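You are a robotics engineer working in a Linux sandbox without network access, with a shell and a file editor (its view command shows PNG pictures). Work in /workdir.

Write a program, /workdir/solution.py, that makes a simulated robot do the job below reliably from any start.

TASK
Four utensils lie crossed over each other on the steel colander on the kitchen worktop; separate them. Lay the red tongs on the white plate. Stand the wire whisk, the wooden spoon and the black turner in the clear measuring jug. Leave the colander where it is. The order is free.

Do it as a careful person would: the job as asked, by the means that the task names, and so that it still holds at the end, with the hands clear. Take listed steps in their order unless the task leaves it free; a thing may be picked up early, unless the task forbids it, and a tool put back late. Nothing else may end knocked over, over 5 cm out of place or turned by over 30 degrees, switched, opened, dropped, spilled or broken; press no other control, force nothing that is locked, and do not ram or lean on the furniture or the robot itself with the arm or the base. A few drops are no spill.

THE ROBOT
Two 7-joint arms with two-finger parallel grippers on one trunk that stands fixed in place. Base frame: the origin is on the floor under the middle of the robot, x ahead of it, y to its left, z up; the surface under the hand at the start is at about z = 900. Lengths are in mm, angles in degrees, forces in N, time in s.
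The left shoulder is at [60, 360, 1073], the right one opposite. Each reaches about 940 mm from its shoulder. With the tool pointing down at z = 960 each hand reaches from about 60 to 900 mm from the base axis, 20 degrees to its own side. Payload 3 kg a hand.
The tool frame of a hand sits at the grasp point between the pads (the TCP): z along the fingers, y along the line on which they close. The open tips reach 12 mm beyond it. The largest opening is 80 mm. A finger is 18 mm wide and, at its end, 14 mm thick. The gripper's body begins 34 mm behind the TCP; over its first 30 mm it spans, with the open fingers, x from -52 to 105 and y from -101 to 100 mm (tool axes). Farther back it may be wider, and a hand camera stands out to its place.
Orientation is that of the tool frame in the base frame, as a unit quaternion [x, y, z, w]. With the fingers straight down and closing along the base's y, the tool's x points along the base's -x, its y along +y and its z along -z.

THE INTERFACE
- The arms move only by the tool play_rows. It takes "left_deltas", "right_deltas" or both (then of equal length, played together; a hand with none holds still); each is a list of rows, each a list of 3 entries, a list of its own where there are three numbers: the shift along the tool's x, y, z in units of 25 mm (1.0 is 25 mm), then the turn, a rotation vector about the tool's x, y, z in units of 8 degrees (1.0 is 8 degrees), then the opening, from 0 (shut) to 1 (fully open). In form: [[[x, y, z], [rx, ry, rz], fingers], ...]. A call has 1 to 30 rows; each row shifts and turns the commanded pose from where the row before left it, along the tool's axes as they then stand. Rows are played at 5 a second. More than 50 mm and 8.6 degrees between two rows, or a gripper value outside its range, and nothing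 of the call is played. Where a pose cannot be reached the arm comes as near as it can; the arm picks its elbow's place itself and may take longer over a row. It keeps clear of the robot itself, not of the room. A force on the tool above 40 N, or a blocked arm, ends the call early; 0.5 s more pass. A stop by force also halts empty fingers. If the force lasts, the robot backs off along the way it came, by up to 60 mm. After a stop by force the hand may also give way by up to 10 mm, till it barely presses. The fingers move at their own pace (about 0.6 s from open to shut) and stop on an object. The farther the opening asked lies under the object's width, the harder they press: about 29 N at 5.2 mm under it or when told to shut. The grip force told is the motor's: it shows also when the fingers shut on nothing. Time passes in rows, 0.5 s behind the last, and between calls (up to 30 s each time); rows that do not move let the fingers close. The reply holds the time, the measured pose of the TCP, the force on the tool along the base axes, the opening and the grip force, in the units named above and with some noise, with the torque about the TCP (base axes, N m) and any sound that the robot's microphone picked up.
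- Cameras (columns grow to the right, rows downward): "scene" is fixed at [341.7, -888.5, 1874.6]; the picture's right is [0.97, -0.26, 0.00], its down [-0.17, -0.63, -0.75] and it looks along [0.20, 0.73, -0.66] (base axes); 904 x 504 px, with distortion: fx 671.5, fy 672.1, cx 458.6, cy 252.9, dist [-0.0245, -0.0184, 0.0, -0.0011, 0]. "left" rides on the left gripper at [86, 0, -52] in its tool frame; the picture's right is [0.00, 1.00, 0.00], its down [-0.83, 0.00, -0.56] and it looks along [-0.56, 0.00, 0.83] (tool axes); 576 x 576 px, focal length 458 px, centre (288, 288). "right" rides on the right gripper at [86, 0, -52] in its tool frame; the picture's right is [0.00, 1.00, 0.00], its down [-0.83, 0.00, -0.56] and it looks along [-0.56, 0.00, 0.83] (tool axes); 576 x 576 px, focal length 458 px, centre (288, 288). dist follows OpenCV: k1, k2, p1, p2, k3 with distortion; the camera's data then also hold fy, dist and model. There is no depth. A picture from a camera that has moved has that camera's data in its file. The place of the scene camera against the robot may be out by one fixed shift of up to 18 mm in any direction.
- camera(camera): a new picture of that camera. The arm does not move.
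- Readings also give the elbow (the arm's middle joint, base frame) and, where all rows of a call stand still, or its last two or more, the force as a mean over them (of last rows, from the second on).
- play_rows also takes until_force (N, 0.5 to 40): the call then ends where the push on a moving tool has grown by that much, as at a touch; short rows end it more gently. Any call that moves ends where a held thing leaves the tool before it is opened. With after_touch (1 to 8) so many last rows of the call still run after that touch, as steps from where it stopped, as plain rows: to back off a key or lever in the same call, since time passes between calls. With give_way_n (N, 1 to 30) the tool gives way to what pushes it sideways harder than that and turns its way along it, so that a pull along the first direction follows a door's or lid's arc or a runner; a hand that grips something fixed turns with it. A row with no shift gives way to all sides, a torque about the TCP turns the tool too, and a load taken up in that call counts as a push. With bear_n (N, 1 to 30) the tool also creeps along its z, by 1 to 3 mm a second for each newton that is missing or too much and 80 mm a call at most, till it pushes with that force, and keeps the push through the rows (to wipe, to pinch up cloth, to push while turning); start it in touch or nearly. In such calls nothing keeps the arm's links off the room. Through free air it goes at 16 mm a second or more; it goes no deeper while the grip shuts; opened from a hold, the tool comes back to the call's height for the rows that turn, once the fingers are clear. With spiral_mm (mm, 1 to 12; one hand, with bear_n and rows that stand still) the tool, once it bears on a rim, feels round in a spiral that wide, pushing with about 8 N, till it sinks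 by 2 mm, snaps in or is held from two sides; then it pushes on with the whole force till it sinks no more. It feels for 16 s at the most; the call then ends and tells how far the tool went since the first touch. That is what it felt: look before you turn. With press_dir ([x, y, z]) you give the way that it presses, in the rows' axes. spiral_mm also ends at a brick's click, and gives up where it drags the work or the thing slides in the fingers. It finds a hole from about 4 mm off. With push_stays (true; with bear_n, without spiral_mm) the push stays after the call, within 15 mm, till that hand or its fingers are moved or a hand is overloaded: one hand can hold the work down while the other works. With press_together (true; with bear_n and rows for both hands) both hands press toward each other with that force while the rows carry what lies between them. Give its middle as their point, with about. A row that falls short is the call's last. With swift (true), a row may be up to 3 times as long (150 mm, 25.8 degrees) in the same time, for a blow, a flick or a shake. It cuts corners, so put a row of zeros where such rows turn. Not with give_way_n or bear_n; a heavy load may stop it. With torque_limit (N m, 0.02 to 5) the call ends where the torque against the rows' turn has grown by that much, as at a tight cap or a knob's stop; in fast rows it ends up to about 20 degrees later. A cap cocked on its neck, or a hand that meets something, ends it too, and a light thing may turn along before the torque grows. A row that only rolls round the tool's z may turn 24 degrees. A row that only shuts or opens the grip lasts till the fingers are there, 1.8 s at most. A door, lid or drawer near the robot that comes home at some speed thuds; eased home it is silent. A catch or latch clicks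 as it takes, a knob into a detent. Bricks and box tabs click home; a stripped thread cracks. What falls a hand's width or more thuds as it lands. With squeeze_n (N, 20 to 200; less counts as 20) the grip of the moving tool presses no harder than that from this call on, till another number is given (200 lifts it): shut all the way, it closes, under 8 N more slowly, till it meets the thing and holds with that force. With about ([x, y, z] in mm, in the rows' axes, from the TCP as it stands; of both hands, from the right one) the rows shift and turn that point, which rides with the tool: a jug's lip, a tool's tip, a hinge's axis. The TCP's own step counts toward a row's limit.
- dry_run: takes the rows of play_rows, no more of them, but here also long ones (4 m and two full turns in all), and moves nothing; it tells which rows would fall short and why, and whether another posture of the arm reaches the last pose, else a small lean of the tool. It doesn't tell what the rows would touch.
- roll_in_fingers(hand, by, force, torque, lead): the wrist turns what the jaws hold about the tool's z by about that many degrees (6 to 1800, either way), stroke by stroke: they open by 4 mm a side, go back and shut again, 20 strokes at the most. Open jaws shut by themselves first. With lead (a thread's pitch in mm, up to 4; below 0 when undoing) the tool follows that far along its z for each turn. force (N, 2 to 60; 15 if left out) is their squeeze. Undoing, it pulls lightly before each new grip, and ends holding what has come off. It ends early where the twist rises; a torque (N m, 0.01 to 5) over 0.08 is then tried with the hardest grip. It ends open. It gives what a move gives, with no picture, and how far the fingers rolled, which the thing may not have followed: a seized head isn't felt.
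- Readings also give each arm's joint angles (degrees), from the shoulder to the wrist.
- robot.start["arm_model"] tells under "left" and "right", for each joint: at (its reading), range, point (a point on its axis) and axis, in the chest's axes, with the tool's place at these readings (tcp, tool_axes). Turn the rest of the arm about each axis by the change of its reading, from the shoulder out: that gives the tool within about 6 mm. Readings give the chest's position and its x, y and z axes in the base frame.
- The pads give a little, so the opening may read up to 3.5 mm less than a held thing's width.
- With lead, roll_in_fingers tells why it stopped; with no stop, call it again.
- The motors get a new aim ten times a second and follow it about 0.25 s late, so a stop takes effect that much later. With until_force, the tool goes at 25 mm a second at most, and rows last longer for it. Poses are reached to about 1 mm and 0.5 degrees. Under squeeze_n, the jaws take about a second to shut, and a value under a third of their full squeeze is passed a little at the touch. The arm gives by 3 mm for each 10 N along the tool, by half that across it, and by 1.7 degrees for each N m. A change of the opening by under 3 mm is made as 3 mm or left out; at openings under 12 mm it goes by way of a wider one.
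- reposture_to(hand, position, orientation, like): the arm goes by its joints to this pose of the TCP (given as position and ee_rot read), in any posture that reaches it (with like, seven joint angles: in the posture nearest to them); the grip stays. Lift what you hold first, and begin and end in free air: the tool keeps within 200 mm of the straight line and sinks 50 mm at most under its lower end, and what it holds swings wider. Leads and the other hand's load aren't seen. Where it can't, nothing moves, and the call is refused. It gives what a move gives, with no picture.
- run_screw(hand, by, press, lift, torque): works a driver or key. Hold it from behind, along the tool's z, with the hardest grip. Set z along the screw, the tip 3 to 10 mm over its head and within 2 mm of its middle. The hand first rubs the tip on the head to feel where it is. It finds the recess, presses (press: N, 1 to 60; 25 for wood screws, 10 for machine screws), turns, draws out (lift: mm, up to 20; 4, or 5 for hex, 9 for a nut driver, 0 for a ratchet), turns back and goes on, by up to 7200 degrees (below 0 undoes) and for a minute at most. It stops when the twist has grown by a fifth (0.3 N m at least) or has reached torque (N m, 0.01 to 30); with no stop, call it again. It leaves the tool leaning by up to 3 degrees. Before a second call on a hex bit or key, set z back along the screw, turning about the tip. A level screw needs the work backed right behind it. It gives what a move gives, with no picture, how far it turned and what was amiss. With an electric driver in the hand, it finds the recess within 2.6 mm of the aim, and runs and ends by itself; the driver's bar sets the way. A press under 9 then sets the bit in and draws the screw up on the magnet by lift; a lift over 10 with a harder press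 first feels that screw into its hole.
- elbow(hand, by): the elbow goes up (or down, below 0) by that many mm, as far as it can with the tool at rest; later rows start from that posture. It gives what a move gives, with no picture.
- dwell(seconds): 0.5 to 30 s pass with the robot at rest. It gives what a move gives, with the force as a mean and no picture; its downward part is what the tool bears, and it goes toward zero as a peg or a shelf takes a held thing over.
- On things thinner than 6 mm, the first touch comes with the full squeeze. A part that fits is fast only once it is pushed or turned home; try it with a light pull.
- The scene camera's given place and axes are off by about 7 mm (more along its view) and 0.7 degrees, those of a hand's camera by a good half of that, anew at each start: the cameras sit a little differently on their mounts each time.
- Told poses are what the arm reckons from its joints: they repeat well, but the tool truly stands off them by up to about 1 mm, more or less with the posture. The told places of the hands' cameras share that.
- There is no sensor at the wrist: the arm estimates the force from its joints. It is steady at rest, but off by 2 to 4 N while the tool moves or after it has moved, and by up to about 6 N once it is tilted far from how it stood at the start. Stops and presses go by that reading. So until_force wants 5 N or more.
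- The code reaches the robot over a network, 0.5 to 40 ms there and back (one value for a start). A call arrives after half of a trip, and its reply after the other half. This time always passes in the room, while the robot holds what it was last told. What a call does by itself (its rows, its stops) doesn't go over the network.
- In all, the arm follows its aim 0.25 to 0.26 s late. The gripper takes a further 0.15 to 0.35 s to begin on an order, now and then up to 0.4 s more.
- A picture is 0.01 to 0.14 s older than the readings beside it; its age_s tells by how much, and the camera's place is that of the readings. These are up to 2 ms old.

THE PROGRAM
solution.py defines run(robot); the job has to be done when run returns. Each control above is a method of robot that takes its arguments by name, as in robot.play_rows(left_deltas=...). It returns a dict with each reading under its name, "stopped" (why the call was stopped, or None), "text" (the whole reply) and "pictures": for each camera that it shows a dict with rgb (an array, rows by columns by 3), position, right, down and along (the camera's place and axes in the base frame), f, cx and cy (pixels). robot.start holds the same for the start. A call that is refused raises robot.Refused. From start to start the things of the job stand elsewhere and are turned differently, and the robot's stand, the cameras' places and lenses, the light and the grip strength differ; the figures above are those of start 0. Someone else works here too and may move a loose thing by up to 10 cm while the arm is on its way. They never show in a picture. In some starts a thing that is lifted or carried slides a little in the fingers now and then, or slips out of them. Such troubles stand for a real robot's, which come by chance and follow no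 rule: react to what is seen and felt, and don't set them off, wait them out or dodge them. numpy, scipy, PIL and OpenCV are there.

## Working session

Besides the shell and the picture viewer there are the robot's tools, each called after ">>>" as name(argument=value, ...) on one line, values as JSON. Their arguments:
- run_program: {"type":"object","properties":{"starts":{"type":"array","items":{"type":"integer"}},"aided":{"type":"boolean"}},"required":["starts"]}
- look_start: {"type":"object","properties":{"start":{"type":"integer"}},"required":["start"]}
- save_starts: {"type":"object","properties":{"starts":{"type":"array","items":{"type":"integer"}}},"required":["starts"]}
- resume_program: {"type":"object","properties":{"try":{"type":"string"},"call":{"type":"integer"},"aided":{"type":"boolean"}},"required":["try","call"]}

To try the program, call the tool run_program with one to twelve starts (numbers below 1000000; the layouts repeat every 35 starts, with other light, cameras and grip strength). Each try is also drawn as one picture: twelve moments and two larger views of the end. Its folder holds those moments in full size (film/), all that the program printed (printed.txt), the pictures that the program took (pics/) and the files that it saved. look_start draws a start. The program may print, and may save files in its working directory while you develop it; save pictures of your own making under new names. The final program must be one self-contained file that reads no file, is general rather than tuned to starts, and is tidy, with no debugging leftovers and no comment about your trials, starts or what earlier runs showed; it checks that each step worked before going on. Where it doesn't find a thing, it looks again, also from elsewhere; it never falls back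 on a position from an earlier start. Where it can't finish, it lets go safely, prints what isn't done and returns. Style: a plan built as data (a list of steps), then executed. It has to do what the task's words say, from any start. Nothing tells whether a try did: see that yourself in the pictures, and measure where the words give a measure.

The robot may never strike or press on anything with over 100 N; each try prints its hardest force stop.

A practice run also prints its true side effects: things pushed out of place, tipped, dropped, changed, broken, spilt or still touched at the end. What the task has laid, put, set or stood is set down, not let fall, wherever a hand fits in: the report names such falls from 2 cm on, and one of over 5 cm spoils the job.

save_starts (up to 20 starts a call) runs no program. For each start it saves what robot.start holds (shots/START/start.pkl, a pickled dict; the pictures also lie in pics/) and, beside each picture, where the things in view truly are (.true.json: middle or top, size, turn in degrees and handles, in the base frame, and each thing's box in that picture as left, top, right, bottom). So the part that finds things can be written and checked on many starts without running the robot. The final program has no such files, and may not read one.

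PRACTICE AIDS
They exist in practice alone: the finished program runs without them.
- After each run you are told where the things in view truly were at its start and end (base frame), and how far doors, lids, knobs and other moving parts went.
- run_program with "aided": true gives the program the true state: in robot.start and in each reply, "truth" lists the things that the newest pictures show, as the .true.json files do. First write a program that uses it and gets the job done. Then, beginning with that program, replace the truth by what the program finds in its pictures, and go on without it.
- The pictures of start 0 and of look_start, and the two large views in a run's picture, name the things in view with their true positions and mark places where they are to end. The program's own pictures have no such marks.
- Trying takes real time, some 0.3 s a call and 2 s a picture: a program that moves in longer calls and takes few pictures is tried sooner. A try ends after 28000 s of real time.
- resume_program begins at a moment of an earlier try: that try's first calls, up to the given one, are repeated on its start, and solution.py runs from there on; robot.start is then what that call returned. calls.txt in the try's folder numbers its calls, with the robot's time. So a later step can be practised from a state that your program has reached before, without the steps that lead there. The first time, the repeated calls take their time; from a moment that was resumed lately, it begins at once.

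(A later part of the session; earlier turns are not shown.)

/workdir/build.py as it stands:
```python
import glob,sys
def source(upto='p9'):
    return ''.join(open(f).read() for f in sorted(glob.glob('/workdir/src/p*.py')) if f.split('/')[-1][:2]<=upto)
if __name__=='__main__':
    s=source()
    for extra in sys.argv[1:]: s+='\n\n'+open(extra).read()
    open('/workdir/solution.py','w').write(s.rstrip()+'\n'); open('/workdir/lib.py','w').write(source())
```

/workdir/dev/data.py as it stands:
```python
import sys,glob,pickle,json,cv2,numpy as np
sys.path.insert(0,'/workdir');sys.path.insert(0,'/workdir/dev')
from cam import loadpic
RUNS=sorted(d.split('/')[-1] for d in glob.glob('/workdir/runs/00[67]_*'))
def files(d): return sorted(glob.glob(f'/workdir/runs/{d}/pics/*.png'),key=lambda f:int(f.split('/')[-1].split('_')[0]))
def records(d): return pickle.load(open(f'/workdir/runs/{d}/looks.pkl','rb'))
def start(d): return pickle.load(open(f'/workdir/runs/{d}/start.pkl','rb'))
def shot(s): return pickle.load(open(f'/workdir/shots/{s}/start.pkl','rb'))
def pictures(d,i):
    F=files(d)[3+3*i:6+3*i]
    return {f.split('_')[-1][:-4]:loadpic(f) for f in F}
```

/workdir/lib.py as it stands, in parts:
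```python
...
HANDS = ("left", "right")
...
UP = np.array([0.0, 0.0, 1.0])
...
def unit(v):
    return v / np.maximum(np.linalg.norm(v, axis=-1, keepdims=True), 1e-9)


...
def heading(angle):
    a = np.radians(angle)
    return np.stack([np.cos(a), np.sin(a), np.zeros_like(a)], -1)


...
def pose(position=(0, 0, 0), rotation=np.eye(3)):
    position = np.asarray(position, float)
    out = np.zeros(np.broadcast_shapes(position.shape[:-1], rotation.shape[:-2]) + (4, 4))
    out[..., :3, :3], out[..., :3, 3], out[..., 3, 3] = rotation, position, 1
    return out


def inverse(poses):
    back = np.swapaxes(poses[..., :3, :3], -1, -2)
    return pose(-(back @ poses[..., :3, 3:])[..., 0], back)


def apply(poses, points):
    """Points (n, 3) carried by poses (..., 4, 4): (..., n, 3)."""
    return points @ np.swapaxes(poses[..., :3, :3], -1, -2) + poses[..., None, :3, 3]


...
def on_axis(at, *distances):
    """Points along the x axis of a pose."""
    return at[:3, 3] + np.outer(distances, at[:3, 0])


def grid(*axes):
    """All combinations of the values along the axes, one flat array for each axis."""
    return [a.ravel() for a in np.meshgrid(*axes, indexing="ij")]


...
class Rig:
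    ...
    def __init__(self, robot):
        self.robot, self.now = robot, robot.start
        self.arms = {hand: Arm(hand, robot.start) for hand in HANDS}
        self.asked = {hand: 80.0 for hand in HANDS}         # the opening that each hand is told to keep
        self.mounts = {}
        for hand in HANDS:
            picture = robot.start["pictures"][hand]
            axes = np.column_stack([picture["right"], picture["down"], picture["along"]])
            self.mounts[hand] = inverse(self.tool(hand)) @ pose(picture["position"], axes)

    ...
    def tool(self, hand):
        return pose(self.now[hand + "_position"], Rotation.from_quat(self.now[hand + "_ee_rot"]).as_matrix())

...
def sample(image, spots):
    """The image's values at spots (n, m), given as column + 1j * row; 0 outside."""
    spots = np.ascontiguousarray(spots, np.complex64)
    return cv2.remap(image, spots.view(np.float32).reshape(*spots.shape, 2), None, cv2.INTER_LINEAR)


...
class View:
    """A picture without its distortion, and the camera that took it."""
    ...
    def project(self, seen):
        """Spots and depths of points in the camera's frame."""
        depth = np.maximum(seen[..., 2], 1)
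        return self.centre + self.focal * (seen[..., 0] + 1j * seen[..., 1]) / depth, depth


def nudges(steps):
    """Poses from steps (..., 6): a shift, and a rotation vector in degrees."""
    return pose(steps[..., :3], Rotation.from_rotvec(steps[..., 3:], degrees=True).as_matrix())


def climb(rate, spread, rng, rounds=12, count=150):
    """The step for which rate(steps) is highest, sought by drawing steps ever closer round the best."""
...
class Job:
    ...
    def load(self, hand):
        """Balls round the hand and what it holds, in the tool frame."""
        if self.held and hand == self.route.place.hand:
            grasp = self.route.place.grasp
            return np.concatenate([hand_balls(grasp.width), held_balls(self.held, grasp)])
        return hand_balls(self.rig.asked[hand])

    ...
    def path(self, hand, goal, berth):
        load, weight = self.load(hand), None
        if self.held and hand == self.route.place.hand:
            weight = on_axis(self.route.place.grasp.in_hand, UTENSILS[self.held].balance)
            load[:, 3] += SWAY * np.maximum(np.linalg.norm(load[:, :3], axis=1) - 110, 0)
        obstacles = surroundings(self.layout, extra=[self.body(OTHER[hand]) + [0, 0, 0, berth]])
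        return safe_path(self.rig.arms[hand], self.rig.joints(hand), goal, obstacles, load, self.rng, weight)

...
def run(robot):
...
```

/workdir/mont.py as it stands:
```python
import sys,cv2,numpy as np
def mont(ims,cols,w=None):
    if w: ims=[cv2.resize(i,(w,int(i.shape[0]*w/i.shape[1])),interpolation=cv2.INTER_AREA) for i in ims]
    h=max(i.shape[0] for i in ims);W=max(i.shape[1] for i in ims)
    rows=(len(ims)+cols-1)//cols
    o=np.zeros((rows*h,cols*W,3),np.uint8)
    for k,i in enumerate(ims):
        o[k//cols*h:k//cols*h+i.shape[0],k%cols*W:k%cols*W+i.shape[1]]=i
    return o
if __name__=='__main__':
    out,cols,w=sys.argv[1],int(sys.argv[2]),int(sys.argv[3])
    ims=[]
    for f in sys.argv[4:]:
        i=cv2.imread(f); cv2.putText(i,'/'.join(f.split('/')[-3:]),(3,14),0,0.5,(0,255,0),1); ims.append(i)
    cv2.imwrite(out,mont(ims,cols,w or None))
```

```bash
cd /workdir && cat >> src/p6_views.py <<'E'


# ---------------------------------------------------------------------------------- outlines

def trace(corners, reach=0.0, weight=1.0, step=14.0):
    """A line through corners (x, y, z, three half axes, angle), cut into short pieces.

    A corner is the point of that ellipsoid which stands out farthest, to the eye, at that angle from the shape's axis.
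    Colours are compared reach mm to either side of the line; the thing lies on its right.
    """
    corners = np.array([(*corner, 0, 0, 0, 0)[:7] for corner in corners], float)
    counts = np.maximum(np.linalg.norm(np.diff(corners[:, :3], axis=0), axis=1) / step, np.abs(np.diff(corners[:, 6])) / 24)
    rows = np.concatenate([np.linspace(a, b, max(round(count), 1), endpoint=False)
                           for a, b, count in zip(corners, corners[1:], counts)] + [corners[-1:]])
    return np.column_stack([rows, np.full(len(rows), reach), weight * (np.arange(len(rows)) < len(rows) - 1)])


def both_sides(corners, *options):
    line = trace(corners, *options)
    back = line[::-1] * [1, 1, 1, 1, 1, 1, -1, 1, 1]
    back[:, 8] = line[:, 8]
    return np.concatenate([line, back])


def ring(radius, height, count, *options, arc=(180, -180)):
    return trace(radius * heading(np.linspace(*arc, count + 1)) + height * UP, *options, step=np.inf)
E
python3 build.py; cat > dev/cal.py <<'E'
# calibrated views of recorded runs (dev)
import sys,os;sys.path.insert(0,'/workdir/dev')
from data import *
from lib import *
from mont import mont
MOUNT=pose((86.5,0,-52.3),np.column_stack([(0,1,0),(-0.8271,0,-0.5620),(-0.5620,0,0.8271)]))
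PAD=[[(8.5,40.2,-4.8),(8.5,49.6,-4.8),(8.5,49.5,10.5),(6,40,12.2),(2.5,40,12.3)],[(-1.6,40,12.2),(-5.6,40,11.6),(-7.7,40,9.1),(-7.9,40,5.9)],[(-8.1,40,1.5),(-8.4,40.1,-4.8),(-8.4,48.2,-5),(8.5,48.3,-5)]]
L=np.concatenate([trace(np.array(l)*[1,s,1],step=2.2) for l in PAD for s in (1,-1)])
def padrate(v,cams,sigma):
    s,d=v.project(apply(inverse(cams),L[:,:3]));run=np.diff(s,axis=1);run=(run/(np.abs(run)+1e-9))**2;e=sample(v.edge_map(sigma),(s[:,1:]+s[:,:-1])/2)
    return (e[...,0]*run.real+e[...,1]*run.imag)@L[:-1,8]/L[:,8].sum()
def calibrate(v):
    rng=np.random.default_rng(0)
    g=np.stack(grid(np.arange(-9,9.1,1),np.arange(-11,11.1,1),np.arange(-16,18.1,1.5),[0],[0],[0]),-1).astype(float)
    e=g[padrate(v,MOUNT@nudges(g),3.).argmax()]
    for sg,sp in ((2.5,1),(1.3,.3)): e=e+climb(lambda st:padrate(v,MOUNT@nudges(e+st),sg),np.array([1,1,1,0,0,.4])*sp,rng,8)
    return e,padrate(v,(MOUNT@nudges(e))[None],1.3)[0]
if not os.path.exists('/tmp/mounts.pkl'):
    pickle.dump({d:{c:MOUNT@nudges(calibrate(View(c,start(d)['pictures'][c]))[0]) for c in HANDS} for d in RUNS},open('/tmp/mounts.pkl','wb'))
MOUNTS=pickle.load(open('/tmp/mounts.pkl','rb'))
def toolof(now,h): return pose(now[h+'_position'],Rotation.from_quat(now[h+'_ee_rot']).as_matrix())
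def camof(d,r,h): return toolof(r['now'],h)@MOUNTS[d][h]
def flat(rgb,cam,o,a,b,ra,rb,res=0.5,step=20,f=458.1):
    A,B=np.meshgrid(np.arange(*ra,res),np.arange(rb[1],rb[0],-res))
    q=apply(inverse(cam),(np.array(o)+A[...,None]*np.array(a)+B[...,None]*np.array(b)).reshape(-1,3)).reshape(A.shape+(3,))
    uv=(q[...,:2]/np.maximum(q[...,2:],1)*f+287.5).astype('f4')
    im=cv2.remap(rgb,uv,None,cv2.INTER_CUBIC)[...,::-1].copy();im=(255*(im/255)**0.75).astype('u1');g=im.copy()
    for x in range(-400,400,step):
        if ra[0]<=x<ra[1]: u=int(round((x-ra[0])/res));cv2.line(g,(u,0),(u,9999),(255,255,0),1);cv2.putText(im,str(x),(u+1,10),0,0.35,(255,0,0))
        if rb[0]<=x<rb[1]: v=int(round((rb[1]-x)/res));cv2.line(g,(0,v),(9999,v),(255,255,0),1);cv2.putText(im,str(x),(0,v-1),0,0.35,(255,0,0))
    return cv2.addWeighted(im,0.7,g,0.3,0)
E
cat > /tmp/m1.py <<'E'
from cal import *
name,mode=sys.argv[1:3];C=[]
for d in RUNS:
    for i,r in enumerate(records(d)):
        if name not in r['truth'] or (r['held'] and r['held'][1]==name): continue
        at=r['truth'][name]
        if abs(at[2,0])>0.3 or (name=='tongs' and r['step']=='put'): continue
        for h in HANDS:
            cam=camof(d,r,h);q=apply(inverse(cam),on_axis(at,0,150,310))
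            if (q[:,2]<50).any() or np.abs(q[:,:2]/q[:,2:]).max()>0.62: continue
            e=unit(apply(inverse(at),cam[None,:3,3])[0]-[150,0,0])
            C.append((q[1,2]/400+3*(1-abs(e[2 if mode=='top' else 1])),d,i,h,at,cam,e))
C.sort(key=lambda c:c[0]);ims=[];seen=set()
for c,d,i,h,at,cam,e in C:
    if (d,h) in seen: continue
    seen.add((d,h));im=flat(pictures(d,i)[h]['rgb'],cam,at[:3,3],at[:3,0],at[:3,1] if mode=='top' else at[:3,2],(-15,345),(-50,50) if mode=='top' else (-40,40),0.375)
    cv2.putText(im,f'{d} {i} {h} {e.round(2)}',(30,25),0,0.45,(0,160,0),1);ims.append(im)
    if len(ims)==int(sys.argv[3]): break
cv2.imwrite(f'/tmp/{name}_{mode}.png',mont(ims,2))
E
export PYTHONPATH=/workdir/dev:/workdir; for n in turner spoon; do for m in top side; do python3 /tmp/m1.py $n $m 2; done; done; python3 -c "
import cv2,numpy as np
cv2.imwrite('v/a.png',np.vstack([cv2.imread(f'/tmp/{n}_{m}.png') for n in ('turner','spoon') for m in ('top','side')]))"
```

```text
Traceback (most recent call last):
  File "/tmp/m1.py", line 1, in <module>
    from cal import *
  File "/workdir/dev/cal.py", line 3, in <module>
    from data import *
  File "/workdir/dev/data.py", line 1, in <module>
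    import sys,glob,pickle,json,cv2,numpy as np
ModuleNotFoundError: No module named 'cv2'
Traceback (most recent call last):
  File "/tmp/m1.py", line 1, in <module>
    from cal import *
  File "/workdir/dev/cal.py", line 3, in <module>
    from data import *
  File "/workdir/dev/data.py", line 1, in <module>
    import sys,glob,pickle,json,cv2,numpy as np
ModuleNotFoundError: No module named 'cv2'
Traceback (most recent call last):
  File "/tmp/m1.py", line 1, in <module>
    from cal import *
  File "/workdir/dev/cal.py", line 3, in <module>
    from data import *
  File "/workdir/dev/data.py", line 1, in <module>
    import sys,glob,pickle,json,cv2,numpy as np
ModuleNotFoundError: No module named 'cv2'
Traceback (most recent call last):
  File "/tmp/m1.py", line 1, in <module>
    from cal import *
  File "/workdir/dev/cal.py", line 3, in <module>
    from data import *
  File "/workdir/dev/data.py", line 1, in <module>
    import sys,glob,pickle,json,cv2,numpy as np
ModuleNotFoundError: No module named 'cv2'
Traceback (most recent call last):
  File "<string>", line 2, in <module>
    import cv2,numpy as np
ModuleNotFoundError: No module named 'cv2'
```

View /workdir/v/a.png

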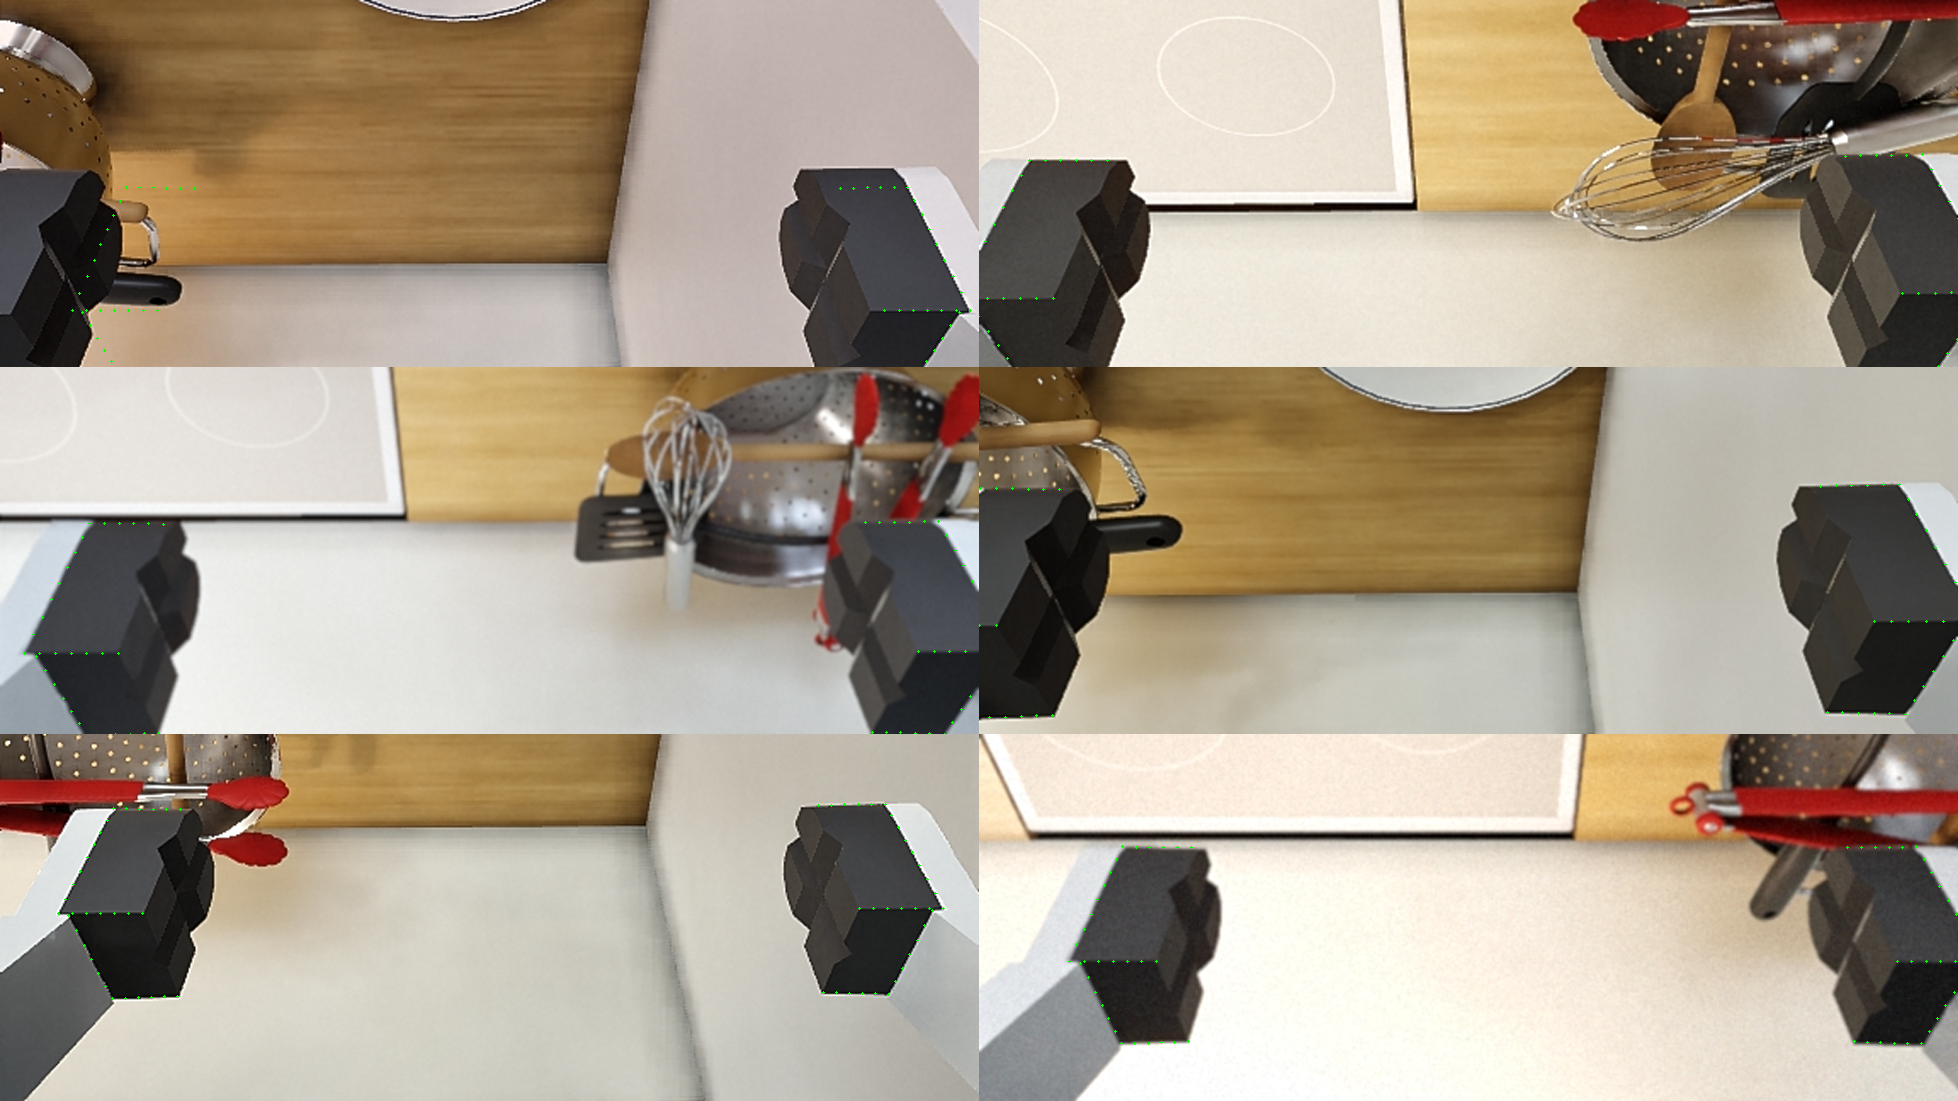

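```bash
cd /workdir; mv /tmp/m1.py dev/m1.py; for n in turner spoon; do for m in top side; do python3 dev/m1.py $n $m 2; done; done; python3 -c "
import cv2,numpy as np
cv2.imwrite('v/a.png',np.vstack([cv2.imread(f'/tmp/{n}_{m}.png') for n in ('turner','spoon') for m in ('top','side')]))" && echo ok
```

```text
ok
```

View /workdir/v/a.png

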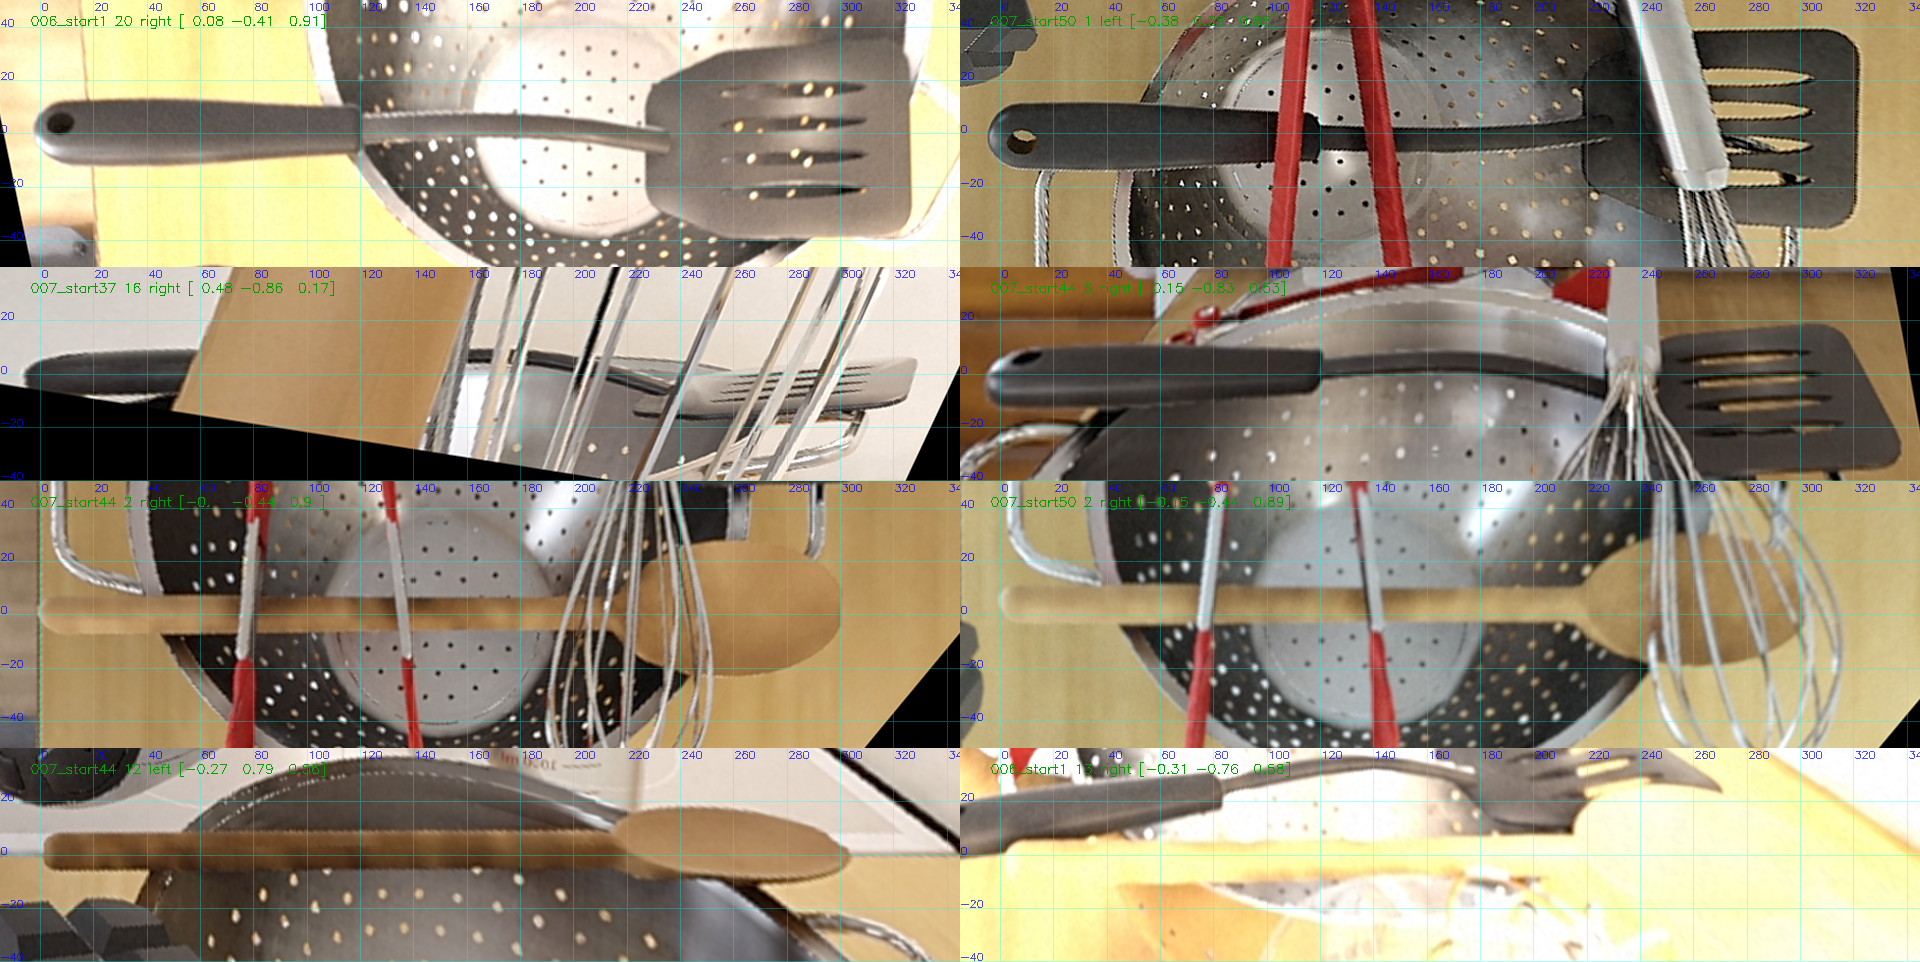

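```bash
cd /workdir; for n in whisk tongs; do for m in top side; do python3 dev/m1.py $n $m 2; done; done; cat > dev/m2.py <<'E'
from cal import *
ims=[]
def best(name,z,rad,elev,n):
    C=[]
    for d in RUNS:
        for i,r in enumerate(records(d)[:8]):
            if name not in r['truth'] or r['step'] not in('survey','inspect'): continue
            at=r['truth'][name]
            for h in HANDS:
                cam=camof(d,r,h);q=apply(inverse(cam),at[:3,3]+z*UP+rad*heading(np.arange(0,360,45.)))
                if (q[:,2]<50).any() or np.abs(q[:,:2]/q[:,2:]).max()>0.6: continue
                e=unit(apply(inverse(at),cam[None,:3,3])[0]-[0,0,z])
                C.append((q[:,2].mean()/400+3*(1-abs(e[elev])),d,i,h,at,cam,e))
    C.sort(key=lambda c:c[0]);o={}
    for c in C: o.setdefault(c[1],c)
    return list(o.values())[:n]
for c,d,i,h,at,cam,e in best('jug',1045,90,2,2): ims.append(flat(pictures(d,i)[h]['rgb'],cam,at[:3,3]+1045*UP,at[:3,0],at[:3,1],(-100,120),(-75,75),0.5))
for c,d,i,h,at,cam,e in best('jug',1000,100,1,2): ims.append(flat(pictures(d,i)[h]['rgb'],cam,at[:3,3]+900*UP,at[:3,0],UP,(-100,140),(-10,170),0.6));print(e)
a=mont(ims,4);ims=[]
for c,d,i,h,at,cam,e in best('colander',1025,150,2,2): ims.append(flat(pictures(d,i)[h]['rgb'],cam,at[:3,3]+1024*UP,at[:3,0],at[:3,1],(-165,165),(-130,130),0.5))
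for c,d,i,h,at,cam,e in best('plate',924,115,2,1): ims.append(flat(pictures(d,i)[h]['rgb'],cam,at[:3,3]+924*UP,at[:3,0],at[:3,1],(-130,130),(-130,130),0.5))
b=np.hstack(ims)
t=np.vstack([cv2.imread(f'/tmp/{n}_{m}.png') for n in ('whisk','tongs') for m in ('top','side')])
W=t.shape[1];pad=lambda x:np.pad(x,((0,0),(0,W-x.shape[1]),(0,0)))
cv2.imwrite('v/a.png',np.vstack([t,pad(a),pad(b)]))
E
python3 dev/m2.py
```

```text
[-0.21119288  0.67206306  0.70973855]
[ 0.18556938 -0.61246166  0.76841052]
```

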